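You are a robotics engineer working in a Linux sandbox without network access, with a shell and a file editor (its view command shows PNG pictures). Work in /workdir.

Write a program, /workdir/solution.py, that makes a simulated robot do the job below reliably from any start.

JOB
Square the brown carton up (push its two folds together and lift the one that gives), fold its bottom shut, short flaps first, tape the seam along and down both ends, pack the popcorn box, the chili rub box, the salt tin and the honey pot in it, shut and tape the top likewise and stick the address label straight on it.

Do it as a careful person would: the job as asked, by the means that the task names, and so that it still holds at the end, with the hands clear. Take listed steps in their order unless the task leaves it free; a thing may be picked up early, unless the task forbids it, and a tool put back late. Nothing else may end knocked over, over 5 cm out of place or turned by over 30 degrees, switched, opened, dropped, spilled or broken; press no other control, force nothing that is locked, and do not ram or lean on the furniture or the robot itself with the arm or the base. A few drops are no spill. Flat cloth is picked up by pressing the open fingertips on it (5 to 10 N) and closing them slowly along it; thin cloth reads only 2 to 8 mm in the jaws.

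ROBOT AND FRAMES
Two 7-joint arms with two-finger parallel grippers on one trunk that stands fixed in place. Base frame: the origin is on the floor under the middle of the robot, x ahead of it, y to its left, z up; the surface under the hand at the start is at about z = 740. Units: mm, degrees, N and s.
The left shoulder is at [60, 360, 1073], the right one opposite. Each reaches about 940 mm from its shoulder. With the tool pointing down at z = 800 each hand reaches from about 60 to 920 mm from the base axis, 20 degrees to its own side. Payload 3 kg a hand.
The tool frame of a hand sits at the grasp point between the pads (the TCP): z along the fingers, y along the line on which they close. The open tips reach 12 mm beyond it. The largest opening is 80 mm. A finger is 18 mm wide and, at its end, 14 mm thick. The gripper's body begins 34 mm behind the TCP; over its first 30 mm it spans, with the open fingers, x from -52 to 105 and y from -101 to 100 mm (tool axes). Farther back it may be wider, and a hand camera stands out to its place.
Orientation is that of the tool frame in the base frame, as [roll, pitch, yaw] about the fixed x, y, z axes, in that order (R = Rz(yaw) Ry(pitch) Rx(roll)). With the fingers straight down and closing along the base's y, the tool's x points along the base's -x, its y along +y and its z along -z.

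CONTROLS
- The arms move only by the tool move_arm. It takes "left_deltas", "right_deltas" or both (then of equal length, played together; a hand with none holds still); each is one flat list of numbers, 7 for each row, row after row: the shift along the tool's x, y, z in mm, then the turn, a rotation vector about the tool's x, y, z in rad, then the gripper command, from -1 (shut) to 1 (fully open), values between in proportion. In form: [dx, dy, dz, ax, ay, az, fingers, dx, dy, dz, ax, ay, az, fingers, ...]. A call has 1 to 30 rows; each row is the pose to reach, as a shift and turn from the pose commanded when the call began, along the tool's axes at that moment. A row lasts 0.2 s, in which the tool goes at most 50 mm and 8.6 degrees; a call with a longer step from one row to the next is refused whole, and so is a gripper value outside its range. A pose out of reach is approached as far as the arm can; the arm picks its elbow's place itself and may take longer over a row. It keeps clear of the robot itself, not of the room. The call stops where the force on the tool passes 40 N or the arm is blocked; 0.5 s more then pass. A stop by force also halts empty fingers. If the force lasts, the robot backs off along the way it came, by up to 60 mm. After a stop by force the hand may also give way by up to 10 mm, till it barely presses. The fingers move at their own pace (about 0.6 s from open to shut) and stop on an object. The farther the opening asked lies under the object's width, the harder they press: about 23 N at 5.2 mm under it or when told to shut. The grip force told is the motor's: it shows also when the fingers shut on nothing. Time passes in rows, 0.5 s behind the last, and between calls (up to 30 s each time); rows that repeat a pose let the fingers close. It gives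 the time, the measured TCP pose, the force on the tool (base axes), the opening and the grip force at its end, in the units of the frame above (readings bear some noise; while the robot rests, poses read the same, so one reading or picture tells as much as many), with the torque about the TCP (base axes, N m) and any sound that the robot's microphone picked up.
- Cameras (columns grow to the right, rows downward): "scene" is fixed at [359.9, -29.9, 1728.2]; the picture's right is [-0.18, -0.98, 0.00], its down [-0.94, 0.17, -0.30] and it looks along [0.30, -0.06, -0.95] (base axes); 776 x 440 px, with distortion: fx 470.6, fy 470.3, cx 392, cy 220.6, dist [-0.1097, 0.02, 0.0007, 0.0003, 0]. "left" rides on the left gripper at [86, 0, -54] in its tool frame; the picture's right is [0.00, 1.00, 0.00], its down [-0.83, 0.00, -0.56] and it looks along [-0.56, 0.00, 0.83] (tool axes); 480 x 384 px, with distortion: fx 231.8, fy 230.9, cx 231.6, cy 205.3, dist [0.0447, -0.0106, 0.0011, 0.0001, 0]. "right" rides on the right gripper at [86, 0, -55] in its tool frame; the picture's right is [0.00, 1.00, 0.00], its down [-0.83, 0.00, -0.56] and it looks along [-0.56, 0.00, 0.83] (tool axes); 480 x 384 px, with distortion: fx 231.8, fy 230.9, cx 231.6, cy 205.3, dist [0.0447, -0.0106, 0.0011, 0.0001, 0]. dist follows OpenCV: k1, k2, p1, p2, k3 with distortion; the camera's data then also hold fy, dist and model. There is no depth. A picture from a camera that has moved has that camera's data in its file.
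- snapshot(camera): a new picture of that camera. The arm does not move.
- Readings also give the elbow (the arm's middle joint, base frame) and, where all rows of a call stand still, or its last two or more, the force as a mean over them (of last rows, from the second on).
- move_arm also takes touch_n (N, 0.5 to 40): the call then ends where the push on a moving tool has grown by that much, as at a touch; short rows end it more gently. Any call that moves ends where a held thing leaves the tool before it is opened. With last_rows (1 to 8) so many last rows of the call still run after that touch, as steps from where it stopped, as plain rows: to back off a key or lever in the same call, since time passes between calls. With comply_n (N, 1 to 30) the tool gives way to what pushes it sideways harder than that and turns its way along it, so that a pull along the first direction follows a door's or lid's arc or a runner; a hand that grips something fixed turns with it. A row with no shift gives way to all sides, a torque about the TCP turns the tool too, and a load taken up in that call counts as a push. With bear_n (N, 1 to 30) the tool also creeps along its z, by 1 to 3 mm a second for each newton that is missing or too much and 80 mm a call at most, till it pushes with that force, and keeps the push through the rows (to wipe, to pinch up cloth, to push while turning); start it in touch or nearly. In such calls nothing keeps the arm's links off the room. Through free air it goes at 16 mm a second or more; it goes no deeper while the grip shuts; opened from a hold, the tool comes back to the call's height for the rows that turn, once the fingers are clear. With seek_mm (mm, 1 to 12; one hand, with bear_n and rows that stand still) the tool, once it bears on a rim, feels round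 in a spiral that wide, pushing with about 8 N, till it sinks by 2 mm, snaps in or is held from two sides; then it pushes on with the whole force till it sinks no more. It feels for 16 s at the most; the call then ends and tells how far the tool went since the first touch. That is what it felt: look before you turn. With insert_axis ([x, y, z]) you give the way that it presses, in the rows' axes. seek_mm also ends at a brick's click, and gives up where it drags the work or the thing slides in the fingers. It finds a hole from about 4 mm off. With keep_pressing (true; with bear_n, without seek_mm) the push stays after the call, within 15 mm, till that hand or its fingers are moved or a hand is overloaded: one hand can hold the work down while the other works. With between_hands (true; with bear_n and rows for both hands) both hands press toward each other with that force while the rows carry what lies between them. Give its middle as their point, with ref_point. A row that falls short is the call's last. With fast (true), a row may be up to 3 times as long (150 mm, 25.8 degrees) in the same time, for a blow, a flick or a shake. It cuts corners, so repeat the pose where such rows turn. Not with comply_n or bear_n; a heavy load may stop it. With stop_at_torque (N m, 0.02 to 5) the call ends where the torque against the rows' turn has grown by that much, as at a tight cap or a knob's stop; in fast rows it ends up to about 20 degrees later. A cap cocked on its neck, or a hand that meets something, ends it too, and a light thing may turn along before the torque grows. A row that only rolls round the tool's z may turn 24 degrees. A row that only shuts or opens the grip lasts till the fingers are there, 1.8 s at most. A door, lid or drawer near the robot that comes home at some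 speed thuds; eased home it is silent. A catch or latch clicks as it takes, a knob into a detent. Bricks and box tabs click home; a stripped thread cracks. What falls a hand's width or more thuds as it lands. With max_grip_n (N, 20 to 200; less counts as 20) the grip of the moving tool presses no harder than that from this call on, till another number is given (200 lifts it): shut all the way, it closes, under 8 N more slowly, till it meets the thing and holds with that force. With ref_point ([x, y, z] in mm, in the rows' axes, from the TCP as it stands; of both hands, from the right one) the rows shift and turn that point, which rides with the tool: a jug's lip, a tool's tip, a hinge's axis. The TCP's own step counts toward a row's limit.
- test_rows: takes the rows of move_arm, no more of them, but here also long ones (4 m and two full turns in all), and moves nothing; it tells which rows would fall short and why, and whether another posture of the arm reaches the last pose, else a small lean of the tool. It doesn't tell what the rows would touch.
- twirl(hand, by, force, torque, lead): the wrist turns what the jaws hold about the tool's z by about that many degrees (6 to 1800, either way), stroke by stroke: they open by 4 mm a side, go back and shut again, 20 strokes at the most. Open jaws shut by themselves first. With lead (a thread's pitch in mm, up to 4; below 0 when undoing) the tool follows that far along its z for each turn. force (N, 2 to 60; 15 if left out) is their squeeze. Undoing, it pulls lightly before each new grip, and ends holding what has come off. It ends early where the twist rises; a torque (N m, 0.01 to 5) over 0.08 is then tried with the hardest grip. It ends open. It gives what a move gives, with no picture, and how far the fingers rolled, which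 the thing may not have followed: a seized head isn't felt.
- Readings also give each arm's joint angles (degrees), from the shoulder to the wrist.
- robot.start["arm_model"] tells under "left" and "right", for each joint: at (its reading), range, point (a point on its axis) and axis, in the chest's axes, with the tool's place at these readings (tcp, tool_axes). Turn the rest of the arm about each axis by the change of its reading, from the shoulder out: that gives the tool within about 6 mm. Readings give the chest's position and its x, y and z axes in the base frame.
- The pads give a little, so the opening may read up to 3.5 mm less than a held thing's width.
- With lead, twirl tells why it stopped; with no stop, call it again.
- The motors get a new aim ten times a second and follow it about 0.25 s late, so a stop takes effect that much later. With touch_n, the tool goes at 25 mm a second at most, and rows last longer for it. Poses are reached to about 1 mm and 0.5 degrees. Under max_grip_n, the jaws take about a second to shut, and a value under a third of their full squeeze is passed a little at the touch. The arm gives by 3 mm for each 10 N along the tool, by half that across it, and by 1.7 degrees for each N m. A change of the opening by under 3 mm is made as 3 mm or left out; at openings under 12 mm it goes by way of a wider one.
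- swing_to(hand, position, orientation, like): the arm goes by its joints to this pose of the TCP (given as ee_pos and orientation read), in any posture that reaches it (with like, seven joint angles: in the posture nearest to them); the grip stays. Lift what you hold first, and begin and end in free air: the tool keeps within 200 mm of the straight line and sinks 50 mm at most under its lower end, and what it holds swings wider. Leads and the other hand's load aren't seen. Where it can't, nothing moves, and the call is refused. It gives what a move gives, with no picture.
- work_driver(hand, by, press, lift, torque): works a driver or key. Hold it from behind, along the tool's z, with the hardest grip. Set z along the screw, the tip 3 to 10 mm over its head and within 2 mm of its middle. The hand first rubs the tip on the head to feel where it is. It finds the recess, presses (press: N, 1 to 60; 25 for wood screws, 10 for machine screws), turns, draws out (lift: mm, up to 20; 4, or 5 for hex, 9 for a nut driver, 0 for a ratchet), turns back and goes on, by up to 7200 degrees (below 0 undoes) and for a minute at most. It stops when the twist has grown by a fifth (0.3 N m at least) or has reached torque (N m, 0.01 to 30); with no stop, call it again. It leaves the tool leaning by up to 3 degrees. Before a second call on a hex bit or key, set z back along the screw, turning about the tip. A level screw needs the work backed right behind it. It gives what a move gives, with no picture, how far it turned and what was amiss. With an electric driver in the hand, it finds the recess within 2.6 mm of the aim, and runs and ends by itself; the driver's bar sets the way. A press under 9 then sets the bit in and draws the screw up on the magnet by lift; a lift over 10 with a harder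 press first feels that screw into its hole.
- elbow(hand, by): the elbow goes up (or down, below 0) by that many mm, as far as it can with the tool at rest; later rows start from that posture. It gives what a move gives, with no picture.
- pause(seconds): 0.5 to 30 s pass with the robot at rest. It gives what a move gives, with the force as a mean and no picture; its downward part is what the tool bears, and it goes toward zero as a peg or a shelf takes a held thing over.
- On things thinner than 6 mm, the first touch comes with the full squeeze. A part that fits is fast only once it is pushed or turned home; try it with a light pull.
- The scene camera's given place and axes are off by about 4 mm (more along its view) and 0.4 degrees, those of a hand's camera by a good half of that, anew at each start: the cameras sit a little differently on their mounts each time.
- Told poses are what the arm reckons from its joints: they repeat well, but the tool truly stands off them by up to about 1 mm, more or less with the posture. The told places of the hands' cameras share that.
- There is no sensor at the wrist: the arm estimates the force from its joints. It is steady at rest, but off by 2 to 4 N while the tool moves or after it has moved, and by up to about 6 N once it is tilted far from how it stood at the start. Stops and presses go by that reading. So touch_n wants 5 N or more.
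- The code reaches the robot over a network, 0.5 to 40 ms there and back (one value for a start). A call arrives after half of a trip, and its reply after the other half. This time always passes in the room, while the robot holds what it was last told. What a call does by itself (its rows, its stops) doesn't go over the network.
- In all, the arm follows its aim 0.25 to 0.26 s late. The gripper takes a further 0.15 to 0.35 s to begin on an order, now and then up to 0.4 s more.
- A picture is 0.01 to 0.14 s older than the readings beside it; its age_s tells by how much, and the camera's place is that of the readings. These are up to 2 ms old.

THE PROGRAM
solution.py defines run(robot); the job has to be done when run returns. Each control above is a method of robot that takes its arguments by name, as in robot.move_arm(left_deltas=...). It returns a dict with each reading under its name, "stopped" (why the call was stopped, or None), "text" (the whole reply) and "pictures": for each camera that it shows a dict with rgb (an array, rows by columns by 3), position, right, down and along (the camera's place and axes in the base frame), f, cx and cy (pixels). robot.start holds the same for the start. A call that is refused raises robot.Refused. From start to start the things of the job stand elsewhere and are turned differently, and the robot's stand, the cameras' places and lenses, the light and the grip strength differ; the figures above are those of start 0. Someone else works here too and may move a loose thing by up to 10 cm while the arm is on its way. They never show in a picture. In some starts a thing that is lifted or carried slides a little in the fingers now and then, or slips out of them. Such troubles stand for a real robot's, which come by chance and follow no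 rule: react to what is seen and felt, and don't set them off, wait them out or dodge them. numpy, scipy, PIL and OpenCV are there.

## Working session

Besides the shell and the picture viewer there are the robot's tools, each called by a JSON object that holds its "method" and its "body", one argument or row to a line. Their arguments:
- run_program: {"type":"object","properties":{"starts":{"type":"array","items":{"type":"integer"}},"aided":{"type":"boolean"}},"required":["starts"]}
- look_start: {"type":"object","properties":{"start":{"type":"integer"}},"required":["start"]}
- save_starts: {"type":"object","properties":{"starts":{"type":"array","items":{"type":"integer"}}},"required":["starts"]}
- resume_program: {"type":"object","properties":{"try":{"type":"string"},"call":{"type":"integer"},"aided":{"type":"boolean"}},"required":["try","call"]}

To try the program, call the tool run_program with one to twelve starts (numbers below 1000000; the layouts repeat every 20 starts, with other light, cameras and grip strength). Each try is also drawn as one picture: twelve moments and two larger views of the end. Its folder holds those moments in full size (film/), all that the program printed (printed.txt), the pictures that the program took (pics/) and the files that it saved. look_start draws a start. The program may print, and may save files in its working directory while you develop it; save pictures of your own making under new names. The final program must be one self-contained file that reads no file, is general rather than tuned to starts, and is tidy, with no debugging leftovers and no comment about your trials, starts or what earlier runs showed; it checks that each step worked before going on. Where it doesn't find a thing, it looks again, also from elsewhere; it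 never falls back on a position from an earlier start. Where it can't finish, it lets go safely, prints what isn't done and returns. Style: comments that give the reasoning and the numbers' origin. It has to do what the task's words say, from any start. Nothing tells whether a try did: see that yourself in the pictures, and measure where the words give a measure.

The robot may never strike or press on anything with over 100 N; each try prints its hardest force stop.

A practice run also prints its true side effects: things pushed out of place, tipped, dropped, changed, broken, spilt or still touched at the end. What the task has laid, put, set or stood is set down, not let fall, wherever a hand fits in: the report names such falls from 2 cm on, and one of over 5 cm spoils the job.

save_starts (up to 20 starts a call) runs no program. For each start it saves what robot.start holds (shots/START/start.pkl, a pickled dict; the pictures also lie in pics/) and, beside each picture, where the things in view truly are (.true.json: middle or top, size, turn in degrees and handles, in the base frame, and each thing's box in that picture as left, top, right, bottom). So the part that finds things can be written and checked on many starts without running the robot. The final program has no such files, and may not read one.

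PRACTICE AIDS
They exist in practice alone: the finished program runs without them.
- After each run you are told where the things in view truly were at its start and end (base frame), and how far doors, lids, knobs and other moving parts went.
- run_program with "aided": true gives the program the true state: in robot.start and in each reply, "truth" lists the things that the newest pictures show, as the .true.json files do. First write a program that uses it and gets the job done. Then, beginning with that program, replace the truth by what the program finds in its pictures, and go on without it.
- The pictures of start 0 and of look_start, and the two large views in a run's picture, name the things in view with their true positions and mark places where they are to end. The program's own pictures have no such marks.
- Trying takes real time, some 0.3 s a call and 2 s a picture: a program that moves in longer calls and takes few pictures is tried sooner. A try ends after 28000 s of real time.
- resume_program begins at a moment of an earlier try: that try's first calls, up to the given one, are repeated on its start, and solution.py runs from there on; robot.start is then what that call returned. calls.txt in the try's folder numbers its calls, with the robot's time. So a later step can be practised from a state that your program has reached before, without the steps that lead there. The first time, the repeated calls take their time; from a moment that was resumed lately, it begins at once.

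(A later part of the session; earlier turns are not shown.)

```bash
cd /workdir && sed -n 1,440p src/c_job.py
```

```text
# ---------------------------------------------------------------------------- places
# The table's near edge is at x = 480 and the leaflet's stand at x = 870; the label's feeder and the
# goods stand left of y = -30. With its fingers down a hand reaches about 800 mm from its shoulder.
LEFT_SHOULDER = np.array([60.0, 360.0])
SQUARING = Sleeve(np.array([560.0, -203.0]), -60.0, 2.0)  # each hand reaches its fold, and the ring has room
# Standing, the carton is as near to the left arm as the table's edge and the feeder allow.
STAND_AT, PACK_AT, TAPE_AT = np.array([595.0, -215.0]), np.array([600.0, -240.0]), np.array([602.0, -215.0])
FOLD_HEADING = 55.0  # each arm reaches one short flap, and the left one reaches inside
TAPE_HEADING = 10.0  # the right arm reaches the far end with the gun
FLIP_AT = np.array([620.0, -340.0])  # hands that lie level beside the carton clear the feeder
CLEAR_OF_GOODS = np.array([600.0, -420.0])
CLEAR_OF_GUN = np.array([602.0, -145.0])  # as far left as the feeder and the goods' board allow
GUN_REST = Thing(np.array([585.0, -712.0]), 0.0)  # right of all that the carton and the hands sweep
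FREE_GROUND = np.array([670.0, -570.0])  # here the gun, 307 long, can be turned right round
GUN_HIGH = {"right": (np.array([520.0, -560.0, 1100.0]), DOWN)}
GUN_LYING, GUN_CARRIED = TABLE + 29, TABLE + 45  # heights of the handle's middle; the roll is 58 thick
ROLLER = (-180.5, -32.5, 0)  # the axis of the gun's roller (radius 12) in the frame of the hand that holds it
RIGHT_ASIDE = {"right": (np.array([600.0, -560.0, 1050.0]), leaning(-Y, 0))}
REST = {"right": (RIGHT_ASIDE["right"], (-21, 6, 0, 114, 0, 60, -110)),
        "left": ((np.array([540.0, 50.0, 1100.0]), leaning(Y, 0)), (-20, 10, 0, 115, 0, 55, -105))}
# The hand with its camera is 202 by 161 and only just fits the carton, with its jaws along the seam.
# So the goods go in one row across the middle: the boxes side by side, the cans on top of them.
# grip_offset (toward the camera) and grip_depth place the TCP on the good. The leans are what the
# arm needs to reach; `across` is the TCP's place right of the seam, `floor` what the good rests on.
Packing = namedtuple("Packing", "grip_offset grip_depth pick_lean place_lean across floor")
PACKING = {"popcorn box": Packing(-4, 8, 12, 22, 38, TABLE + 7), "chili rub box": Packing(11, 7, 18, 21, 7, TABLE + 7),
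           "salt tin": Packing(0, 12, 15, 20, 42, TABLE + 45), "honey pot": Packing(0, 12, 12, 12, -8, TABLE + 39)}


class Seam:
    """Poses for taping. `along` runs from the far end (-110) to the near one (110), the way that the
    gun goes, and `up` from the top of the shut flaps."""

    def __init__(self, box):
        self.top, self.run, self.left = point(box.centre, box.rim + 2), -level(box.heading), level(box.heading + 90)
        self.roller, self.sag = np.array(ROLLER, float), 0

    def hold_both(self, along, up):
        """One finger of the open left hand on each flap, the wrist leaning away from the gun."""
        axes = frame(-Z * cs(20) - self.run * sn(20), self.run)
        return {"left": placed(OUTER_EDGE, self.top + self.run * along + Z * up, axes)}

    def hold_side(self, up, outward=0):
        """Both fingers on the left flap near its crease, beside the gun's way."""
        where = self.top + self.left * (60 + outward) + self.run * outward + Z * up
        return {"left": placed(OUTER_EDGE, where, leaning(self.left, 30))}

    def gun(self, along, up, tilt, aside=0):
        """The roller's axis there, the handle leaning by `tilt` from upright the way it goes."""
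        axes = frame(self.left, Z * cs(tilt) + self.run * sn(tilt))
        where, axes = placed(self.roller, self.top + self.run * along - self.left * aside + Z * up, axes)
        return {"right": (where, axes @ turned(Y, -self.sag))}


def seek(look, spread=1):
    """Calls look(offset) for one viewpoint after the other till it finds the thing."""
    for offset in ((0, 0), (-40, -70), (50, 60), (80, -100), (-50, 110)):
        found = look(spread * np.array(offset, float))
        if found:
            return found
    return None


# ---------------------------------------------------------------------------- the job
class Job:
    def __init__(self, robot):
        self.arms = Arms(robot)
        self.sight = Sight(robot, self.arms)
        # Where to look first: the carton lies ahead of the robot and the gun on its right.
        self.sleeve = Sleeve(np.array([660.0, -90.0]), -97.0, 2.0)
        self.gun = Thing(np.array([620.0, -570.0]), 0.0)
        self.box = self.gun_home = self.views = None
        self.gun_held = self.gun_lost = self.taped = self.label_carried = False
        self.good_held = self.good_lost_at = None
        self.missed_grips = 0

    # ------------------------------------------------------------------ looking
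    def watch(self, target):
        """Views from both hands, one on each side of the target, which between them see all four
        walls. It also turns both elbows outward, so that the arms keep clear of each other."""
        to_shoulder = point(LEFT_SHOULDER, target[2]) - target - 135 * Y
        target = target + unit(to_shoulder) * max(0, np.linalg.norm(to_shoulder) - 775)
        with suppress(OutOfReach):
            self.arms.go({hand: (target + 135 * side + 290 * Z, leaning(side, 12)) for hand, side in sides(Y)},
                         jaws={"left": 80, "right": 80})
        for hand, wanted in (("left", 42), ("right", -40)):
            joints = self.arms.joints(hand)
            if abs(joints[0] - wanted) > 15:  # joints 1 and 3, turned against each other, move only the elbow
                like = joints + (wanted - joints[0]) * np.array([1, 0, -1, 0, 0, 0, 0])
                self.arms.swing(hand, self.arms.aim[hand], like)
        self.views = [self.sight.view(hand) for hand in HANDS]
        return self.views

    def see_sleeve(self, **change):
        expected = self.sleeve._replace(**change)
        middle = Z * (TABLE + 75 * sn(expected.ring)) + level(expected.yaw) * (110 + 75 * cs(expected.ring))
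        sleeve = seek(lambda by: self.sight.sleeve(self.watch(point(expected.fold + by, 0) + middle),
                                                   expected._replace(fold=expected.fold + by)))
        check(sleeve, "the carton is not to be seen")
        self.sleeve = sleeve
        return sleeve

    def see_box(self, **change):
        expected = self.box._replace(**change)
        box = seek(lambda by: self.sight.box(self.watch(point(expected.centre + by, expected.rim + 10)),
                                             expected._replace(centre=expected.centre + by)))
        check(box, "the carton is not to be seen")
        self.box = box
        return box

    def see_thing(self, hand, viewpoint, find, expected, spread=1):
        def look(by):
            with suppress(OutOfReach):
                self.arms.go({hand: (viewpoint[0] + point(by, 0), viewpoint[1])}, jaws={hand: 80})
            self.views = [self.sight.view(hand)]
            return find(self.views, expected._replace(xy=expected.xy + by))

        return seek(look, spread)

    # ------------------------------------------------------------------ the tape gun
    @staticmethod
    def at_gun(place, z):
        return {"right": (point(place.xy, z), leaning(-level(place.yaw), 0))}

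    def see_gun(self):
        """A gun that has fallen off its side, next to the carton or the wrong way round is righted first."""
        above = (point(self.gun.xy, 1000), DOWN)
        gun = None if self.gun_lost else self.see_thing("right", above, self.sight.gun, self.gun)
        for _ in range(6):
            if gun:
                self.gun, self.gun_lost = gun, False
                return gun
            origin, (yaw, pitch, roll) = self.see_fallen_gun()
            yaw = (yaw + 45) % 360 - 45
            crowded = self.box and self.box.gap(origin[:2]) < 130  # the hand's body needs that much room
            if crowded and origin[1] < self.box.centre[1] and not self.box.is_at(CLEAR_OF_GUN, TAPE_HEADING):
                self.bring(CLEAR_OF_GUN, TAPE_HEADING)
            elif crowded or abs(roll) > 15 or cs(yaw) < 0.2:
                self.right_gun(origin, yaw, pitch, roll)
            else:
                gun = Thing(origin[:2], (yaw + 180) % 360 - 180)
        raise Trouble("the tape gun does not come to lie on its side")

    def see_fallen_gun(self):
        """From four sides: first round where it is thought to be, then round where it seems to be."""
        def look(by):
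            found = (self.gun.xy + by,)
            for least in (0.5, 0.65):  # the carton may hide half of it
                target, views = np.minimum(found[0][:2], (760, -300)), []  # the hand reaches no farther
                for side in map(level, (150, 190, 230, 270)):
                    viewpoint = (point(target, 1080) + 100 * side, leaning(side, 0))
                    with suppress(OutOfReach):
                        self.arms.go({"right": viewpoint}, jaws={"right": 80})
                    views.append(self.sight.view("right"))
                found = self.sight.fallen_gun(views, target, least)
                if not found:
                    break
            return found

        self.arms.go({"left": REST["left"][0]})
        fallen = seek(look)
        check(fallen, "the tape gun is not to be seen")
        return fallen

    def right_gun(self, origin, yaw, pitch, roll):
        """Takes it from above, brings it to free ground and tips it over. If it stands on its roll,
        the roll's top is easiest to get at; else, and after a miss, it is taken along its handle."""
        arms, box, rolled, axes = self.arms, self.box, round(roll / 90) * 90, euler((yaw, pitch, roll))
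        side = 1 if yaw > 135 else -1  # the camera toward the gun's head or its tail, as the wrist allows
        hold = turned(Y, np.clip(-pitch, -20, 5)) @ np.diag((side, -side, -1))  # as upright as the camera allows

        def cramped(grip):  # the hand's body is 104 wide on each side
            return bool(box) and min(box.gap((origin + axes @ grip[0] + k * level(yaw + 90))[:2])
                                     for k in (-104, 0, 104)) < 10

        grips = [((74.5, -14, -2), 54)] * (rolled == -90) + [(-back * X, 25) for back in (24, 50, 80)]
        spot, thickness = sorted(grips, key=cramped)[self.missed_grips % len(grips)]
        where, outline = origin + axes @ spot, fallen_gun_shape().points - spot
        # It skims the table, unless it lies behind the carton and has to go over the flaps.
        lift = box.rim + 70 - TABLE if box and where[1] > box.centre[1] - 100 else 20
        # From the rim it topples once it leans by 25 degrees. Upside down it is first stood on its
        # rim; the wrist rolls that far only with the camera toward the tail, else it is just turned round.
        tipping = (0, 45) if rolled == -90 else (25, 85) if rolled and side < 0 else (0, 0)
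        start, end = np.array([(yaw, pitch, roll - rolled), (145 + 180 * side, *tipping)])

        def hand(where, angles, off=0):
            return {"right": placed((0, 0, off), where, euler(angles) @ hold)}

        def skimming(k, up):
            angles = start + (end - start) * k
            return hand(point(FREE_GROUND, TABLE + up - min(outline @ euler(angles + (0, 0, rolled))[2])), angles)

        self.missed_grips += 1
        with suppress(OutOfReach):  # higher up, the arm reaches a little less far
            arms.go(hand(point(where - (40, 0, 0), 1000), start, 50), hand(point(where, 970), start, 50),
                    jaws={"right": 80})
        arms.go(hand(where, start, 50), hand(where, start), step=5, touch_n=8)
        check(np.linalg.norm(arms.aim["right"][0] - where) < 8, "the fingers have met something at the gun")
        check(abs(arms.grip("right", 0) - thickness) < 10, "the tape gun is not in the jaws")
        self.gun, self.gun_lost, self.missed_grips = Thing(FREE_GROUND, 0.0), True, 0
        with suppress(OutOfReach):
            arms.go(hand(where + lift * Z, start), step=15)
        arms.go(hand(point(FREE_GROUND, where[2] + lift), start), step=15)
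        arms.go(*[skimming(k, 18) for k in np.linspace(0, 1, 9)], step=15)
        arms.go(skimming(1, -5), step=3, touch_n=8)
        arms.grip("right", 80)
        arms.go(hand(arms.aim["right"][0], end, 70), step=10)
        arms.go(hand(point(arms.aim["right"][0], 1000), end), {"right": (point(FREE_GROUND, 1000), DOWN)})

    def take_gun(self):
        """Looks once more from close by, and takes it by its handle, which is 22 thick."""
        arms = self.arms
        arms.go(self.at_gun(self.gun, 1000), self.at_gun(self.gun, 870), jaws={"right": 60})
        gun = self.sight.gun([self.sight.view("right")], self.gun)
        check(gun and np.linalg.norm(gun.xy - self.gun.xy) < 25, "the tape gun is no longer under the hand")
        arms.go(self.at_gun(gun, 820), step=15)
        check(not arms.go(self.at_gun(gun, GUN_LYING), step=5, touch_n=8), "the fingers have met something at the gun")
        check(17 < arms.grip("right", 0) < 26, "the tape gun's handle is not in the jaws")
        self.gun, self.gun_held = gun, True

    def raising_gun(self, place):
        """The way from where the gun lies to where it stands on its head, over free ground. The head
        skims the table, so that it cannot sag in a weak grip."""
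        tcp, axes = self.at_gun(place, GUN_LYING + 7)["right"]
        start, end = tcp + axes @ ROLLER, np.array([560.0, -450.0, GUN_LYING + 7])
        return [{"right": placed(ROLLER, start + (end - start) * k, reaching(100 + (80 + place.yaw) * (1 - k), 90 * k))}
                for k in np.linspace(0, 1, 9)]

    def lay_gun(self, place):
        arms = self.arms
        arms.go(self.at_gun(place, GUN_LYING), step=5)
        arms.grip("right", 60)
        self.gun, self.gun_held = place, False
        arms.shift(right=140 * Z)

    def move_gun(self, place):
        """Sees to it that the gun lies there. Where it is first seen is its home."""
        for _ in range(3):
            gun = self.see_gun()
            self.gun_home = self.gun_home or gun
            if np.linalg.norm(gun.xy - place.xy) < 15 and abs(gun.yaw - place.yaw) < 8:
                return
            self.take_gun()
            self.arms.go(self.at_gun(gun, GUN_CARRIED), self.at_gun(place, GUN_CARRIED), step=25)
            self.lay_gun(place)
        raise Trouble("the tape gun does not stay where it is laid")

    # ------------------------------------------------------------------ squaring up
    def drag_sleeve(self):
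        """Slides the flat carton, 370 long and 7 to 12 high, under the tips of both hands. They
        hold card much better than the table does, so 7 N on each is enough."""
        arms, sleeve = self.arms, self.sleeve
        middle = point(sleeve.fold, TABLE) + 180 * level(sleeve.yaw)
        goal = point(SQUARING.fold, TABLE) + 180 * level(SQUARING.yaw)

        def both(k, up):
            u = level(sleeve.yaw + (SQUARING.yaw - sleeve.yaw) * k)
            centre, near = middle + (goal - middle) * k + Z * up, np.cross(u, Z)
            return {"left": placed(INNER_EDGE, centre - 110 * u + 35 * near + 9.5 * Z, reaching(-45, 12)),
                    "right": placed(OUTER_EDGE, centre + 150 * u + 12.5 * Z, leaning(level(-110), 5))}

        arms.go(both(0, 60), jaws={"left": 0, "right": 0})
        up = arms.feel(lambda up: both(0, up), (10, -1, -2.5, -4, -5.5, -7),
                       lambda: (arms.force("left") + arms.force("right"))[2] / 2, 7)
        check(up is not None, "the flat carton is not under the fingers")
        arms.go(*[both(k / 6, up) for k in range(1, 7)], step=12, turn=3)
        arms.go(both(1, 120))

    def pop_sleeve(self):
        """Pushes the folds together with the upright sides of the fingers. At 25 N the right fold
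        sticks to them and can be lifted on its arc, while the squeeze is eased."""
        arms, sleeve = self.arms, self.sleeve
        u, fold = level(sleeve.yaw), point(sleeve.fold, TABLE)

        def both(ring, squeeze, up=0, up_left=0):
            far = fold + u * (221 + 150 * cs(ring) - squeeze) + Z * (2 + 150 * (sn(ring) - sn(2)) + up)
            return {"left": placed(INNER_EDGE, fold + u * (squeeze - 1) + Z * (1.5 + up_left), leaning(-u, 0)),
                    "right": placed(OUTER_EDGE, far, leaning(-u, 0))}

        arms.go(both(2, -15, 120, 120), jaws={"left": 50, "right": 50})
        arms.go(both(2, -15, 16, 16), step=20)
        arms.go(both(2, -15), step=4)
        squeeze = arms.feel(lambda s: both(2, s), (-6, *range(4, 28, 2)),
                            lambda: (arms.force("right") - arms.force("left")) @ u / 2, 25)
        check(squeeze is not None, "the folds give no resistance")
        arms.go(*[both(ring, squeeze * k, -3) for ring, k in
                  ((5, 1), (10, 0.93), (20, 0.6), (30, 0.33), (40, 0.2), (47, 0.13))], rows=3)
        arms.go(both(30, 0), both(15, -4), both(10, -20), both(10, -20, 100, 100), rows=2)

    def overbend_sleeve(self):
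        """The left fingers stop the left fold while the right fold, cradled between the open right
        fingers, is led on to 130 degrees (the ring ends at 135). From there it springs back to about 80."""
        arms, sleeve = self.arms, self.sleeve
        u, fold = level(sleeve.yaw), point(sleeve.fold, TABLE)

        def stop(ring, inward, up=0):
            inward += min(0, 70 * cs(ring) / sn(ring) - 26.5)  # the hand's body gives way to the rising wall
            return {"left": placed(INNER_EDGE, fold + u * (inward - 1) + Z * (6.2 + up), leaning(-u, 15))}

        def cradle(ring, outward, up=0):
            axes = frame(-u * sn(12) - Z * cs(12), np.cross(u, Z))
            drop = 80 * sn(12)  # the outer finger hangs so far below the one that lies on the upper wall
            along = 221 + 150 * cs(ring) + outward + np.clip(-drop * cs(ring) / sn(ring), 0, 10)
            return {"right": placed((0, -40, 12), fold + u * along + Z * (7 + 150 * sn(ring) - drop + up), axes)}

        first = max(12, sleeve.ring - 3)
        arms.go({**stop(first, -12, 100), **cradle(first, 15, 100)}, jaws={"left": 50, "right": 80})
        arms.go({**stop(first, -12, 1), **cradle(first, 15)}, step=15)
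        arms.go({**stop(first, 2), **cradle(first, -2, 1)}, step=3)
        arms.go(*[{**stop(ring, 2), **cradle(ring, -2, 1)} for ring in np.linspace(first, 92, 22)])
        # Past upright, the right hand presses the carton on the table, and the left one makes room.
        arms.go(cradle(92, -2, -8), step=2)
        arms.go(stop(92, -10, 15), step=8)
        arms.go(stop(92, -20, 80), stop(92, -60, 140), stop(92, -200, 250))
        arms.go(*[cradle(ring, -2, -8) for ring in np.linspace(92, 130, 14)])
        arms.wait(4)
        arms.go(*[cradle(ring, 0, up) for ring, up in ((125, -6), (115, -6), (105, -4), (95, 0), (85, 6), (75, 15))],
                rows=2)
        arms.go(cradle(75, 30, 100))

    def stand_sleeve(self):
        """The bottom faces the robot. Takes its right short flap, tips the carton up over the edges
        of its top flaps and tows it round. Squeezing it instead would shear the loose ring."""
        arms, sleeve = self.arms, self.sleeve
        u, away = level(sleeve.yaw), level(sleeve.yaw + 90)
        wall = u * cs(sleeve.ring) + Z * sn(sleeve.ring)
        centre = point(sleeve.fold, TABLE + 2) + 110 * u + 75 * wall
        pinch = centre + 110 * u - 109 * away  # 17 in from the flap's edge
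        axes = frame(away * sn(65) - wall * cs(65), -away - wall)  # so the hand clears the table before and after
        arms.go({"left": (np.array([520.0, 100.0, 1120.0]), leaning(Y, 0)),
                 "right": (pinch - 70 * axes[:, 2] + 200 * Z, axes)}, jaws={"right": 40})
        arms.go({"right": (pinch - 70 * axes[:, 2] + 40 * Z, axes)}, {"right": (pinch - 45 * axes[:, 2], axes)})
        arms.go({"right": (pinch, axes)}, step=12)
        check(1 < arms.grip("right", 0) < 7, "the flap is not in the jaws")

        def tipping(tilt, xy):
            turn = turned(-u, tilt)
            height = (75 * sn(sleeve.ring) + 3) * cs(tilt) + 129 * sn(tilt) + 1  # the lowest edge skims the table
            return {"right": (point(xy, TABLE + height) + turn @ (pinch - centre), turn @ axes)}

        upright = np.array([620.0, -280.0])
        arms.go(*[tipping(90 * k, centre[:2] + (upright - centre[:2]) * k) for k in np.linspace(0, 1, 16)[1:]])
        start, upright_axes = arms.aim["right"]
        yaw = FOLD_HEADING - 180 - sleeve.yaw

        def towed(k):  # standing free, the ring settles at about 78 degrees
            at = point(upright + (STAND_AT - upright) * k, start[2]) + 111.5 * level(sleeve.yaw + yaw * k)
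            return {"right": (at, turned(Z, (yaw + 78 - sleeve.ring) * k) @ upright_axes)}

        arms.go(*[towed(k) for k in np.linspace(0, 1, 13)[1:]])
        self.box = Box(STAND_AT, FOLD_HEADING, -12.0, (0, 0), (0, 0), True)
        arms.grip("right", 40)
        arms.shift(right=-60 * arms.aim["right"][1][:, 2] + 40 * Z)

    # ------------------------------------------------------------------ flaps
    def fold_short_flaps(self):
        """One finger of each hand leads its flap down into the carton, to 150 degrees. Held there
        for 12 s the flaps stay level, and between the long walls they keep the carton square."""
        arms, box = self.arms, self.box
        centre, across = point(box.centre, box.rim - 4), level(box.heading + 90)

        def both(inward, up, lean):
            station = {}
            for hand, end in sides(level(box.heading)):
                axes = frame(-end * sn(lean) - Z * cs(lean), across)
                finger = (0, -40 * np.sign(axes[:, 1] @ end), 12)
                station[hand] = placed(finger, centre + end * (109 - inward) + Z * up, axes)
            return station

        arms.go(both(-30, 130, 20), jaws={"left": 80, "right": 80})
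        arms.go(both(-30, 40, 20), step=20)
        arms.go(*[both(*at) for at in ((5, 38, 20), (25, 28, 20), (32, 12, 18), (32, 0, 15), (26, -26, 8),
                                       (17, -36, 6))], rows=3)
        arms.wait(12)
        arms.go(both(26, -26, 8), both(32, 0, 15), both(32, 45, 20), both(10, 130, 20), rows=2)

    def push_long_flaps(self, angle, lean, outward=0, up=0):
        """The fingers' sides on the flaps' free edges, at this angle or, if more, at a flap's own."""
        box, station = self.box, {}
        for (hand, side), flap in zip(sides(level(box.heading + 90)), box.long_flaps):
            at = max(angle, min(flap, 0))
            edge = point(box.centre, box.rim) + side * (78.5 - 76 * sn(at) + outward) + Z * (76 * cs(at) + up)
            station[hand] = placed((-9, 0, -6), edge, leaning(side, lean))
        return station

    def press_long_flaps(self, inward, up):
        """The fingertips so far from the creases. Leaning by 40 degrees, the hands clear each other."""
        box = self.box
        return {hand: placed(INNER_EDGE, point(box.centre, box.rim + up) + side * (77 - inward), leaning(side, 40))
                for hand, side in sides(level(box.heading + 90))}

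    def raise_long_flaps(self):
        """Brings flaps that hang out to 35 degrees past upright, from where they spring upright."""
        arms, push, press = self.arms, self.push_long_flaps, self.press_long_flaps
        arms.go(push(-90, 20, 18, 80), jaws={"left": 80, "right": 80})
        arms.go(push(-90, 20, 18), step=15)
        arms.go(push(-70, 20), push(-55, 22), push(-40, 26), push(-20, 32), press(10, 55), press(32, 45), rows=3)
        arms.wait(3)
        arms.go(press(-30, 60), press(-50, 130), rows=2)

    def fold_long_flaps(self):
        """The short flaps keep these from being overbent. Held shut for 8 s they stay over half
        shut, which lets one hand press both of them down from above."""
        arms, push, press = self.arms, self.push_long_flaps, self.press_long_flaps
        arms.go(push(-90, 32, 20, 70), jaws={"left": 80, "right": 80})
        arms.go(push(-90, 32, 20), step=15)
        arms.go(*[press(*at) for at in ((10, 55), (28, 47), (42, 35), (50, 24), (52, 17), (52, 9))], rows=3)
        arms.wait(8)
        arms.go(press(30, 40), press(-30, 60), press(-40, 130), rows=2)

    def splay_long_flaps(self):
        """Holds the long flaps out at their end stop of 120 degrees, so that they stay at about 70
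        and leave room for the wrist that packs."""
        arms, box = self.arms, self.box
        centre = point(box.centre, box.rim)

        def both(angle, up=0):
            station = {}
            for hand, side in sides(level(box.heading + 90)):
                axes = leaning(side, 20)
                inner = -side * cs(angle) + Z * sn(angle)
                on_flap = centre + 77 * side + 55 * (side * sn(angle) + Z * cs(angle))
                station[hand] = placed(TIP, on_flap + inner * (1.5 + 9 * abs(inner @ axes[:, 0])) + Z * up, axes)
            return station

        arms.go(both(0, 90), jaws={"left": 80, "right": 80})
        arms.go(both(-22, 50), both(-22), rows=4)
        arms.go(*[both(angle) for angle in (*range(0, 124, 15), 124)], rows=2)
        arms.wait(8)
        arms.go(both(110), both(90), both(60, 10), both(60, 110), rows=2)

    # ------------------------------------------------------------------ moving the carton
    def flip_box(self):
        """Squeezes the carton between the fingertips with 13 N and rolls it over with both wrists.
        The tips hold only within 15 degrees of square on the wall, hence leans of 75 to 105."""
        arms, box = self.arms, self.box

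        def both(xy, heading, up, half, lean, roll=0):
```

```bash
cd /workdir && sed -n 440,882p src/c_job.py
```

```text
        def both(xy, heading, up, half, lean, roll=0):
            # The tips press 25 below the walls' middle (869), so that the hands clear the table afterwards.
            across = level(heading + 90)
            turn, edge = turned(across, roll), np.sign(90.001 - lean)
            return {hand: placed((-9 * edge, 0, 12), point(xy, 869 + up) + side * half + turn @ Z * (9 * edge - 25),
                                 turn @ leaning(side, lean)) for hand, side in sides(across)}

        # First it is slid to the right, to make room for the left hand beside the feeder.
        across = level(box.heading + 90)
        here = (box.centre + across[:2] * min(0, (FLIP_AT - box.centre) @ across[:2] + 20), box.heading)
        arms.go(both(box.centre, box.heading, 130, 110, 40), jaws={"left": 80, "right": 80})
        arms.go(both(box.centre, box.heading, 35, 95, 40), both(box.centre, box.heading, 35, 80, 40), step=30)
        arms.go(both(*here, 35, 80, 40), step=15)
        arms.go(both(*here, 25, 92, 45), both(*here, 0, 92, 75))
        half = arms.feel(lambda half: both(*here, 0, half, 75), (85, 77, 75, 73, 71, 69, 67),
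                         lambda: (arms.force("left") - arms.force("right")) @ across / 2, 13)
        check(half is not None, "the carton is not between the hands")
        # Lifted by 90, its corners and flaps clear the table as it rolls.
        arms.go(*[both(here[0] + (FLIP_AT - here[0]) * k, box.heading * (1 - k), 90 * min(1, 2 * k), half,
                       75 + 15 * max(0, 2 * k - 1)) for k in np.linspace(0, 1, 11)[1:]])
        arms.go(*[both(FLIP_AT, 0, 90, half, 90, roll) for roll in np.linspace(0, 180, 27)[1:]])
        self.box, self.taped = Box(FLIP_AT, 0.0, 0.0, (0, 0), (0, 0), False), False
        # With no flaps under it, it now stands 76 lower.
        arms.go(*[both(FLIP_AT, 0, 90 - 70 * k, half, 90 + 15 * k, 180) for k in np.linspace(0, 1, 6)[1:]])
        arms.go(both(FLIP_AT, 0, -66, half, 105, 180), step=18)
        arms.go(both(FLIP_AT, 0, -76, half, 105, 180), step=3)
        arms.go(both(FLIP_AT, 0, -76, 100, 105, 180), step=4)
        arms.go(both(FLIP_AT, 0, 10, 135, 105, 180))
        arms.go({hand: (point(FLIP_AT, 1040) + 230 * side, leaning(-X, 0)) for hand, side in sides(Y)})

    def pull_box(self, goal, heading):
        """Slides the carton by an upright flap: the right one or, if that hangs out, the near one."""
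        arms, box = self.arms, self.box
        side, distance = (-90, 77) if box.long_flaps[1] > -25 else (180, 112)

        def hand(k, up=0):
            outward = box.heading + (heading - box.heading) * k + side
            centre = point(box.centre + (goal - box.centre) * k, box.rim + 60 + up)
            return {"right": (centre + distance * level(outward), leaning(level(outward - 90), 0))}

        arms.go({"left": (arms.aim["left"][0] + 120 * Y, arms.aim["left"][1]), **hand(0, 90)}, jaws={"right": 80})
        arms.go(hand(0), step=20)
        check(1 < arms.grip("right", 0) < 7, "the flap is not in the jaws")
        arms.go(*[hand(k / 12) for k in range(1, 13)])
        self.box = box._replace(centre=goal, heading=heading)
        arms.grip("right", 60)
        arms.go(hand(1, 90))

    def hold_flaps(self, seam, along):
        """Presses both long flaps shut with 20 N. Returns how far up the fingers then are."""
        arms = self.arms
        arms.go(seam.hold_both(along, 130), jaws={"left": 80})
        arms.go(seam.hold_both(along, 56), step=20)
        up = arms.feel(partial(seam.hold_both, along), (50, *range(-9, -22, -2)), lambda: arms.force("left")[2], 20)
        check(up is not None, "the flaps are not under the left hand")
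        return up

    def slide_box(self, goal, heading):
        """With its flaps folded, the carton is slid under the fingers that press them. It lags their
        turn by up to 5 degrees."""
        self.arms.go(RIGHT_ASIDE)
        up = self.hold_flaps(Seam(self.box), 40)
        lag = np.clip(heading - self.box.heading, -5, 5)
        self.box = self.box._replace(centre=goal, heading=heading)
        seam = Seam(self.box._replace(heading=heading + lag))
        self.arms.go(seam.hold_both(40, up), step=8, turn=2)
        self.arms.go(seam.hold_both(40, 130), step=20)

    # ------------------------------------------------------------------ taping
    # The roller touches an end wall at along = 122 either way, and the top at up = 12. Each leg of
    # tape goes 50 down its end, nearly half the wall, as the leaflet shows.
    def allow_for_sag(self, seam):
        seam.sag = self.sight.gun_sag()
        check(seam.sag < 15, "the tape gun has turned in the jaws")

    def stick_tape(self, seam):
        """The tape sticks from about 4.5 N on. Across the gun's handle that is all that a weak grip
        bears before the jaws are pried open; they resist a quick push more. So the far leg is laid
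        in three short strokes, each begun with such a push. Tape that sticks is heard to unwind."""
        arms, gun = self.arms, seam.gun
        arms.go(*self.raising_gun(self.gun))
        self.allow_for_sag(seam)
        arms.go(gun(-146, -47, 6, 125), gun(-143, -47, -4), step=35)
        self.allow_for_sag(seam)
        arms.sounds.clear()
        for up in (-47, -35, -23):
            arms.go(gun(-133, up, -10), step=8)
            arms.go(gun(-105, up, -10))
            arms.go(gun(-105, up + 12, -10), step=4)
        check("rip" in arms.sounds, "the tape does not stick to the carton's end")
        # A roller that is pressed into a corner jams, so it goes round with a few mm to spare.
        arms.go(gun(-119, -8, -10), gun(-123, 5, -10), gun(-121, 14, -10), gun(-113, 20, -5), rows=3)

    def run_tape(self, seam):
        """Rolls along the top with 7 N or more. Once the tape holds the flaps, at the middle, the
        left hand gets out of the gun's way and goes on holding the carton from the side."""
        arms, gun = self.arms, seam.gun
        press = arms.feel(lambda up: gun(-104, up, 0), (22, 18, 15, 12, 9, 7, 5, 3), lambda: arms.force("right")[2], 7)
        check(press is not None, "the roller does not meet the carton's top")
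        seam.roller[0] -= max(0, press - 9)  # an early touch tells how far the gun has slid out of the jaws
        press = min(press, 9)
        arms.go(gun(8, press, 0), step=6)
        self.box = self.box._replace(long_flaps=(90, 90))
        arms.go(seam.hold_both(85, 20), step=6)
        arms.go(seam.hold_both(150, 100), seam.hold_side(80, 60), seam.hold_side(25))
        held = arms.feel(seam.hold_side, (15, -6, -9, -11, -13, -15, -17), lambda: arms.force("left")[2], 16)
        check(held is not None, "the left hand does not meet the carton's top")
        arms.go(*[gun(along, press + up, tilt) for along, up, tilt in (
            (40, 0, 5), (60, 0, 10), (80, 2, 10), (100, 3, 10), (112, 4, 15), (122, 4, 15))],
            gun(132, 6, 30), gun(134, -5, 55), gun(131, -10, 88), rows=3)

    def cut_tape(self, seam):
        """Rolls down the near end, with the handle level so that the push goes straight through it.
        Then the gun is tipped back till its blade, which meets the wall at a tilt of about 40, is
        heard to cut. If it has not, the tape parts as the gun is drawn off."""
        arms, gun = self.arms, seam.gun
        # A weak grip gives before 8 N are reached, so each 0.1 mm that the jaws are pried counts as 1 N.
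        wall = arms.feel(lambda along: gun(along, -10, 88), (128, *range(123, 108, -1)),
                         lambda: arms.force("right") @ seam.run + 10 * arms.width("right"), 8)
        check(wall is not None, "the roller does not meet the carton's near end")
        arms.go(gun(wall, -47, 88), step=4)
        arms.sounds.clear()
        arms.go(*[gun(wall + 3 * k, -47, 88 - 38 * k) for k in np.linspace(0, 1, 9)[1:]])
        for along, tilt in ((2, 42), (0, 38), (-2, 34), (-4, 30), (-6, 26)):
            arms.go(gun(wall + along, -47, tilt), step=4, turn=3)
            if "snap" in arms.sounds:
                break
        arms.go(gun(145, -47, tilt), gun(180, -40, 30), step=5)
        arms.go(gun(180, -30, 15, 140), step=20)
        check("snap" in arms.sounds, "the tape is not cut")

    def see_tape(self):
        """Whether tape runs along the seam and, as seen from beyond each end, 35 or more down it."""
        arms, seam = self.arms, Seam(self.see_box())
        along = seam.top + np.outer(np.arange(-100, 101, 10), seam.run)
        on_top = any(view.shows_tape(along, seam.left) for view in self.views)
        above, ends = dict(arms.aim), dict(sides(seam.run))
        arms.go({hand: (seam.top + 200 * ends[hand] + 70 * side + 80 * Z, leaning(side, 12))
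                 for hand, side in sides(seam.left)})
        legs = [self.sight.view(hand).shows_tape(seam.top + 110 * end - np.outer(range(15, 36, 5), Z), seam.left)
                for hand, end in ends.items()]
        arms.go(above)
        return on_top and all(legs)

    def tape_seam(self, gun_to):
        """The left hand holds flaps and carton down against the roller's push and the tape's pull."""
        arms, seam = self.arms, Seam(self.box)
        self.hold_flaps(seam, 85)
        self.take_gun()
        self.stick_tape(seam)
        self.run_tape(seam)
        self.cut_tape(seam)
        self.taped = True
        arms.go(*reversed(self.raising_gun(gun_to)))
        self.lay_gun(gun_to)
        arms.go(seam.hold_side(120))

    # ------------------------------------------------------------------ packing
    def see_good(self, name):
        """The first view takes in the board and the way to the carton, the others all that the hand reaches."""
        self.arms.go(RIGHT_ASIDE)
        return self.see_thing("left", (np.array([705.0, 5.0, 990.0]), reaching(0, 15)),
                              lambda views, expected: self.sight.good(views, name, expected, 200),
                              Thing(np.array([755.0, 60.0]), 0.0), spread=1.6)

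    def take_good(self, name, far):
        """Looks again from close by and once more before the jaws shut, as it may be moved meanwhile."""
        arms, how = self.arms, PACKING[name]

        def at(lying, up):
            away = lying.xy - LEFT_SHOULDER
            arm = np.degrees(np.arctan2(away[1], away[0]))
            # The wrist turns from 35 right of the arm's line. A can is taken along that, or after a miss askew.
            askew = (0, 40, -15)[self.missed_grips % 3]
            turn = askew if lying.good.form == "can" else (lying.yaw - arm + 35) % 180 - 35
            # By the arm's model, a lean along its line reaches this far, even if it is sideways to the hand.
            yaw, lean = arm + turn, np.interp(np.linalg.norm(away), (785, 825, 852, 871, 884), (0, 10, 20, 30, 40))
            axes = (reaching(yaw, max(how.pick_lean, lean / cs(turn))) if turn < 55
                    else frame(level(arm) * sn(lean) - Z * cs(lean), level(yaw)))
            offset = min(how.grip_offset, lying.good.depth / 2 - 12)
            height = lying.floor + lying.good.height - how.grip_depth + up
            return {"left": (point(lying.xy, height) + offset * level(yaw), axes)}

        arms.go(at(far, 170), at(far, 75))
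        lying = self.sight.good(self.views + [self.sight.view("left")], name, far, 24)
        check(lying, f"the {name} is no longer under the hand")
        arms.go(at(lying, 36), step=12)
        arms.go(at(lying, 0), step=5, touch_n=8)
        down = arms.pose("left")[0][2] < at(lying, 7)["left"][0][2]
        self.missed_grips += not down
        check(down, f"the fingers have met something at the {name}")
        check(self.sight.still_there([self.sight.view("left")], lying), f"the {name} is not between the fingers")
        check(abs(arms.grip("left", 0) - lying.good.width + 1) < 4, f"the {name} is not in the jaws")
        self.good_held, self.missed_grips = at(lying, 0), 0
        arms.shift(left=(990 - arms.aim["left"][0][2]) * Z)
        return lying.good

    def stow_good(self, name, good):
        """Over the short flaps, which stand 920 high, and down till it is felt to rest. If it meets
        something on the way, it is tried again a little to the left."""
        arms, box, how = self.arms, self.box, PACKING[name]

        def in_box(underside, nudge=0):
            across = level(box.heading - 90) * (how.across + nudge)
            return {"left": (point(box.centre, underside + good.height - how.grip_depth) + across,
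                             reaching(box.heading - 90, how.place_lean))}

        arms.go(in_box(955))
        for nudge in (0, -4):
            arms.go(in_box(box.rim + 22, nudge), step=15)
            if not arms.go(in_box(how.floor + 18, nudge), step=5, touch_n=8):
                check(arms.go(in_box(TABLE, nudge), step=2, touch_n=6), f"the {name} finds no rest in the carton")
                break
        check(arms.pose("left")[0][2] + how.grip_depth < box.rim + 2, f"the {name} stands out of the carton")
        arms.grip("left", min(80, good.width + 16))
        self.good_held = None
        arms.go(in_box(955, nudge), step=20)

    def return_good(self):
        arms, (where, axes) = self.arms, self.good_held["left"]
        arms.shift(left=max(0, 990 - arms.aim["left"][0][2]) * Z)
        arms.go({"left": (point(where, 990), axes)}, {"left": (where + 20 * Z, axes)}, step=30)
        arms.go({"left": (where - 4 * Z, axes)}, step=2, touch_n=6)

    # ------------------------------------------------------------------ the label
    def carry_label(self):
        """The label, 114 by 76, juts out of its feeder toward the robot. It is taken by that end,
        peeled off upward and laid, free end first, on the left flap from the seam to the edge."""
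        arms, box = self.arms, self.box
        arms.go(RIGHT_ASIDE)
        label = self.see_thing("left", (np.array([540.0, 110.0, 1010.0]), leaning(Y, 0)),
                               lambda views, expected: self.sight.label(views, expected, FEEDER),
                               Thing(np.array([530.0, 50.0]), 0.0))
        check(label, "the label is not to be seen")
        slant = turned(Y, -max(0, -8 - label.yaw))  # the wrist comes no farther round than to -8 degrees

        def hand(origin, heading, along, up, tilt):
            """The fingers point along the heading, `tilt` below level, one over the other."""
            ahead = level(heading)
            axes = frame(ahead * cs(tilt) - Z * sn(tilt), level(heading + 90))
            return {"left": placed(TIP, origin + ahead * along + Z * up, axes @ slant.T)}

        end = point(label.xy, FEEDER) - 57 * level(label.yaw)
        arms.grip("left", 32)
        arms.swing("left", hand(end, label.yaw, -20, 140, 28)["left"], [50, 23, 0, 142, -125, 50, 75])
        arms.go(hand(end, label.yaw, -30, 50, 28))
        arms.go(hand(end, label.yaw, -22, 18, 28), step=15)
        arms.go(hand(end, label.yaw, 13, 7, 28), step=6)
        arms.grip("left", 0)
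        arms.go(*[hand(end, label.yaw, *at, 28) for at in ((15, 15), (20, 35), (26, 60), (28, 90), (28, 150))], rows=4)
        # Its free end now hangs about 71 ahead of the tips and 70 below them, and sticks where it lands.
        spot = point(box.centre, box.rim + 2) + 36 * level(box.heading + 90)
        arms.go(hand(spot, box.heading, -14, 130, 28))
        arms.go(*[hand(spot, box.heading, *at) for at in ((-14, 78, 28), (-14, 68, 28), (-26, 54, 32), (-34, 40, 38),
                                                          (-39, 30, 42), (-39, 22, 45))], step=4)
        # The lower finger is drawn out from under the glue along its own length.
        arms.grip("left", 16)
        self.label_carried = True
        arms.go(*[hand(spot, box.heading, along, up, 45) for along, up in ((-48, 25), (-58, 32), (-70, 42))], step=3)
        arms.go(hand(spot, box.heading, -90, 70, 45), hand(spot, box.heading, -90, 180, 45))
        arms.swing("left", *REST["left"])

    def see_label(self):
        box = self.see_box()
        return self.sight.label(self.views, Thing(box.centre, box.heading), box.rim + 2)

    def press_label(self, label):
        """Dabs it down at six places, with two fingers and 7 N."""
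        arms, top, across = self.arms, point(label.xy, self.box.rim + 2), level(label.yaw + 90)

        def dab(aside, up):
            return {"left": placed(TIP, top + across * aside + Z * up, leaning(across, 0))}

        arms.go({**dab(0, 60), **RIGHT_ASIDE}, jaws={"left": 60})
        arms.go(dab(0, 12), step=20)
        up = arms.feel(partial(dab, 0), (10, -3, -5, -7, -9), lambda: arms.force("left")[2], 7)
        check(up is not None, "the label is not under the fingers")
        for aside in (22, -22):
            arms.go(dab(0, 10), dab(aside, 10), dab(aside, up), dab(aside, up), dab(aside, 10), step=6)
        arms.go(dab(0, 120))

    # ------------------------------------------------------------------ the steps, each with its check
    # A step goes by the carton's state as last seen, so that it can be repeated after a failure.
    def place_sleeve(self):
        for _ in range(4):
            sleeve = self.see_sleeve()
            if np.linalg.norm(sleeve.fold - SQUARING.fold) < 12 and abs(sleeve.yaw - SQUARING.yaw) < 3.5:
                return
            self.drag_sleeve()
            self.sleeve = SQUARING
        raise Trouble("the flat carton does not follow the fingers")

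    def square_up(self):
        if self.sleeve.ring < 8:
            self.place_sleeve()
            self.pop_sleeve()
            check(self.see_sleeve(ring=16).ring >= 8, "the carton has not opened")
        if self.sleeve.ring < 62:
            self.overbend_sleeve()
            check(self.see_sleeve(ring=80).ring >= 62, "the carton has sprung back")

    def stand_up(self):
        if not self.box:
            self.stand_sleeve()
        self.see_box()

    def bring(self, goal, heading):
        for _ in range(3):
            if self.box.is_at(goal, heading):
                return
            move = self.slide_box if min(self.box.long_flaps) > 25 else self.pull_box
            move(goal, heading)
            self.see_box()
        check(self.box.is_at(goal, heading, slack=2), "the carton does not follow the hand")

    def shut_short_flaps(self):
        self.fold_short_flaps()
        check(min(self.see_box(skew=0, short_flaps=(90, 90)).short_flaps) > 83, "the short flaps stand up again")

    def shut_long_flaps(self):
        if min(self.box.long_flaps) < -30:
            self.raise_long_flaps()
            check(min(self.see_box(long_flaps=(0, 0)).long_flaps) > -30, "the long flaps hang out again")
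        if max(self.box.long_flaps) < 25:
            self.bring(TAPE_AT, TAPE_HEADING)
        self.fold_long_flaps()
        check(min(self.see_box(long_flaps=(48, 48)).long_flaps) > 35, "the long flaps stand up again")

    def tape(self):
        if self.gun_lost:
            self.move_gun(GUN_REST)
            self.see_box()
        self.bring(TAPE_AT, TAPE_HEADING)
        if not self.taped:
            self.move_gun(GUN_REST)
            self.tape_seam(GUN_REST if self.box.bottom_up else self.gun_home)
        self.taped = self.see_tape()
        check(self.taped, "the tape does not run along the seam and down both ends")

    def turn_over(self):
        if self.box.bottom_up:
            self.flip_box()
        self.see_box()

    def open_wide(self):
        self.bring(PACK_AT, FOLD_HEADING)
        self.splay_long_flaps()
        check(max(self.see_box(long_flaps=(-70, -70)).long_flaps) < -55, "the long flaps stand up again")

    def pack(self, name):
        lying, lost_at = self.see_good(name), self.good_lost_at
        if lost_at is None or self.box.gap(lying.xy if lying else lost_at) > 10:  # else it has slipped into the carton
            if lying and self.box.gap(lying.xy, overhang=75) < 125:  # the hand's body needs that much room
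                self.bring(CLEAR_OF_GOODS, FOLD_HEADING)
                lying = self.see_good(name)
            check(lying, f"the {name} is not to be seen")
            good = self.take_good(name, lying)
            if not self.box.is_at(PACK_AT, FOLD_HEADING):
                self.pull_box(PACK_AT, FOLD_HEADING)
                self.arms.go(RIGHT_ASIDE)
            self.stow_good(name, good)
        self.good_lost_at = None

    def label(self):
        if not self.label_carried:
            self.carry_label()
        label = self.see_label()
        self.label_carried = bool(label)
        check(label, "the label is not on the carton")
        self.press_label(label)
        label = self.see_label()
        check(label and abs(label.yaw - self.box.heading) < 8, "the label does not lie straight")

    # ------------------------------------------------------------------ all of it
    def let_go(self):
        """Sets down what is held, frees both hands and brings them to rest high over the table.
        What has slipped out is to be looked for under the hand."""
        arms = self.arms
        arms.settle()
        slipped = {hand: f"({hand} hand): the held thing left" in arms.now["text"] for hand in HANDS}
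        with suppress(Trouble):
            if self.gun_held and not slipped["right"]:
                arms.shift(right=max(0, 1100 - arms.aim["right"][0][2]) * Z)
                arms.go(GUN_HIGH)
                arms.go(self.at_gun(GUN_REST, 1000), self.at_gun(GUN_REST, GUN_CARRIED), step=25)
                self.lay_gun(GUN_REST)
            if self.good_held and not slipped["left"]:
                self.return_good()
                self.good_held = None
        if self.gun_held:
            self.gun, self.gun_lost = Thing(arms.aim["right"][0][:2], 0.0), True
        if self.good_held:
            self.good_lost_at = arms.aim["left"][0][:2]
        self.gun_held, self.good_held = False, None
        with suppress(Trouble):
            arms.go(dict(arms.aim), rows=4, jaws={hand: min(80, arms.width(hand) + 20) for hand in HANDS})
        for hand in HANDS:
            with suppress(Trouble):  # a leaning hand first backs off along its fingers
                fingers = arms.aim[hand][1][:, 2]
                arms.shift(**{hand: 30 * Z if fingers[2] < -0.9 else 10 * Z - 40 * fingers})
        for hand in HANDS:
            with suppress(Trouble):
                arms.shift(**{hand: max(0, 1080 - arms.aim[hand][0][2]) * Z})
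        for hand, (pose, like) in REST.items():
            with suppress(Trouble):
                arms.swing(hand, pose, like)

    def steps(self):
        def shut(end):
            return [(f"fold the {end}'s short flaps", self.shut_short_flaps),
                    (f"fold the {end}'s long flaps", self.shut_long_flaps), (f"tape the {end}", self.tape)]

        return [("lay the tape gun aside", partial(self.move_gun, GUN_REST)),
                ("square the carton up", self.square_up), ("stand it bottom up", self.stand_up), *shut("bottom"),
                ("turn the carton over", self.turn_over), ("open its top wide", self.open_wide),
                *[(f"pack the {name}", partial(self.pack, name)) for name in PACKING],
                ("look at the packed carton", self.see_box), *shut("top"),
                ("put the tape gun back", lambda: self.move_gun(self.gun_home)), ("stick the label on", self.label)]

    def insist(self, name, step):
        """Gives a step seven tries, with a fresh look at the carton before each new one."""
        for failures in range(7):
            try:
                if failures:
                    self.see_box() if self.box else self.see_sleeve()
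                step()
                return True
            except Trouble as trouble:
                print(f"Trouble as I {name}: {trouble}")
                self.let_go()
        return False

    def run(self):
        steps = self.steps()
        for number, (name, step) in enumerate(steps):
            if not self.insist(name, step):
                print("Not done:", "; ".join(name for name, _ in steps[number:]))
                return
        print("The carton is packed, taped and labelled.")


def run(robot):
    Job(robot).run()
```

```bash
cd /workdir && for s in 135 138 141 139; do echo == $s; grep -B9 "GIVE UP" runs/089_start$s/log.txt | cut -c1-200 ; done; ls runs/089_start139 | head -20; cat devtail.py | head -80
```

```text
== 135
   [228] take_good:1310 STOP row 6 (left hand): changed by as much as was asked  
TROUBLE honey pot 1 the fingers have met something at the honey pot
LET GO Trouble('the fingers have met something at the honey pot')
[242] d50 good honey pot None ERR ((837,75),-75) s[0.71, 0.71, 0.68, 0.61]
[244] d51 good honey pot ((541.8,-249.2),0,752,46) ERR (-295.2,-324.2,75) s[0.89, 0.89, 0.73, 0.89]
[246] d52 good honey pot ((541.5,-249.5),0,752,46) ERR (-295.5,-324.5,75) s[0.76, 0.71, 0.77, 0.77]
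   [248] take_good:1310 STOP row 6 (left hand): changed by as much as was asked  
TROUBLE honey pot 1 the fingers have met something at the honey pot
LET GO Trouble('the fingers have met something at the honey pot')
GIVE UP honey pot 1
== 138
LET GO Trouble('the salt tin is no longer under the hand')
[160] d32 good salt tin ((829.3,32.5),0,752,40) ERR (0.3,-0.5,-23) s[0.86, 0.78, 0.66, 0.81]
[162] d33 good salt tin None ERR ((829,33),23) s[0.71, 0.71, 0.66, 0.64]
TROUBLE salt tin 2 the salt tin is no longer under the hand
LET GO Trouble('the salt tin is no longer under the hand')
[176] d34 good salt tin ((829.4,33.2),0,752,40) ERR (0.4,0.2,-23) s[0.84, 0.8, 0.73, 0.8]
[178] d35 good salt tin None ERR ((829,33),23) s[0.68, 0.65, 0.72, 0.7]
TROUBLE salt tin 2 the salt tin is no longer under the hand
LET GO Trouble('the salt tin is no longer under the hand')
GIVE UP salt tin 2
--
   [280] take_good:1310 STOP row 7 (left hand): changed by as much as was asked  
TROUBLE honey pot 2 the fingers have met something at the honey pot
LET GO Trouble('the fingers have met something at the honey pot')
[294] d53 good honey pot None ERR ((897,157),25) s[0.89, 0.89, 0.67, 0.59]
[296] d54 good honey pot ((532.9,-254.5),0,740,46) ERR (-364.1,-411.5,-25) s[0.75, 0.81, 0.78, 0.8]
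[298] d55 good honey pot ((537.9,-239.8),0,752,46) ERR (-359.1,-396.8,-25) s[0.88, 0.84, 0.75, 0.76]
   [300] take_good:1310 STOP row 8 (left hand): changed by as much as was asked  
TROUBLE honey pot 2 the fingers have met something at the honey pot
LET GO Trouble('the fingers have met something at the honey pot')
GIVE UP honey pot 2
== 141
[202] d40 good salt tin None ERR ((839,-192),70) s[1.0, 1.0, 0.74, 0.72]
[204] d41 good salt tin None ERR ((839,-192),70) s[0.7, 0.7, 0.45, 0.41]
   [205] look:799 STOP  ['left hand out of reach, approached as far as the arm can: row 4 (row 4: the arm is stretched; short by 38.0 mm and 0.0 degrees)'] 
[206] d42 good salt tin ((839.8,-193.2),0,740,40) ERR (0.8,-1.2,-70) s[0.96, 1.0, 0.71, 0.72]
   [207] take_good:1306 STOP  ['left hand out of reach, approached as far as the arm can: row 2 (row 2: the arm is stretched; short by 11.0 mm and 2.0 degrees)'] 
TROUBLE salt tin 1 a pose is out of reach
LET GO OutOfReach('a pose is out of reach')
   [209] let_go:1522 STOP  ['left hand out of reach, approached as far as the arm can: row 1 (row 1: the arm is stretched; short by 10.0 mm and 0.0 degrees)'] 
   [211] let_go:1525 STOP  ['left hand out of reach, approached as far as the arm can: row 1 (row 1: the arm is stretched; short by 10.0 mm and 0.0 degrees)'] 
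GIVE UP salt tin 1
--
   [313] take_good:1310 STOP row 7 (left hand): changed by as much as was asked  
TROUBLE honey pot 2 the fingers have met something at the honey pot
LET GO Trouble('the fingers have met something at the honey pot')
[327] d62 good honey pot None ERR ((901,225),-82) s[0.91, 0.89, 0.87, 0.7]
[329] d63 good honey pot ((550.6,-222.9),50.9,752,49) ERR (-350.4,-447.9,132.9) s[0.84, 0.76, 0.9, 0.88]
[331] d64 good honey pot ((545.4,-226.4),50.9,752,46) ERR (-355.6,-451.4,132.9) s[0.8, 0.73, 0.84, 0.79]
   [333] take_good:1310 STOP row 6 (left hand): changed by as much as was asked  
TROUBLE honey pot 2 the fingers have met something at the honey pot
LET GO Trouble('the fingers have met something at the honey pot')
GIVE UP honey pot 2
== 139
[115] d19 good popcorn box ((703,50.5),-10.5,752,38) ERR (1,1.5,0.5) s[1.0, 0.77, 0.76, 0.85]
   [117] take_good:1310 STOP row 7 (left hand): changed by as much as was asked  
TROUBLE popcorn box 2 the fingers have met something at the popcorn box
LET GO Trouble('the fingers have met something at the popcorn box')
[132] d20 good popcorn box ((703.8,49.2),-10.6,752,38) ERR (1.8,0.2,0.4) s[1.0, 0.74, 0.67, 0.7]
[134] d21 good popcorn box ((703.1,50.2),-10.7,752,38) ERR (1.1,1.2,0.3) s[0.99, 0.76, 0.67, 0.82]
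   [136] take_good:1310 STOP row 6 (left hand): changed by as much as was asked  
TROUBLE popcorn box 2 the fingers have met something at the popcorn box
LET GO Trouble('the fingers have met something at the popcorn box')
GIVE UP popcorn box 2
--
[311] d45 good chili rub box ((765.6,128.5),-5.7,752,32) ERR (0.6,2.5,0.3) s[0.93, 0.7, 0.67, 0.75]
   d46 still False
TROUBLE chili rub box 2 the chili rub box is not between the fingers
LET GO Trouble('the chili rub box is not between the fingers')
[328] d47 good chili rub box ((765.2,127.9),-5.4,752,32) ERR (0.2,1.9,0.6) s[0.96, 0.85, 0.74, 0.98]
[330] d48 good chili rub box ((766,128.1),-6.3,752,32) ERR (1,2.1,-0.3) s[0.93, 0.7, 0.67, 0.75]
   d49 still False
TROUBLE chili rub box 2 the chili rub box is not between the fingers
LET GO Trouble('the chili rub box is not between the fingers')
GIVE UP chili rub box 2
--
[541] d84 good honey pot ((699.5,56.4),0,740,46) ERR (-233.5,-40.6,10) s[0.77, 0.81, 0.82, 0.76]
   [543] take_good:1310 STOP row 4 (left hand): changed by as much as was asked  
TROUBLE honey pot 1 the fingers have met something at the honey pot
LET GO Trouble('the fingers have met something at the honey pot')
[558] d85 good honey pot ((706.1,52.5),0,752,46) ERR (-226.9,-44.5,10) s[0.86, 0.72, 0.79, 0.89]
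[560] d86 good honey pot ((705.9,35.3),0,752,46) ERR (-227.1,-61.7,10) s[0.76, 0.78, 0.76, 0.72]
   [562] take_good:1310 STOP row 7 (left hand): changed by as much as was asked  
TROUBLE honey pot 1 the fingers have met something at the honey pot
LET GO Trouble('the fingers have met something at the honey pot')
GIVE UP honey pot 1
calls.txt
d000_cal.pkl
d001_cal.pkl
d002_good.pkl
d003_good.pkl
d004_good.pkl
d005_good.pkl
d006_good.pkl
d007_good.pkl
d008_good.pkl
d009_good.pkl
d010_good.pkl
d011_good.pkl
d012_good.pkl
d013_good.pkl
d014_good.pkl
d015_good.pkl
d016_good.pkl
d017_good.pkl
d018_good.pkl


# ======================================================================== development only
import sys, pickle, traceback
sys.path.insert(0, '/workdir')
import dev
dev.patch(globals())
_run = run_dev


def run(robot):
    _run(robot)
```

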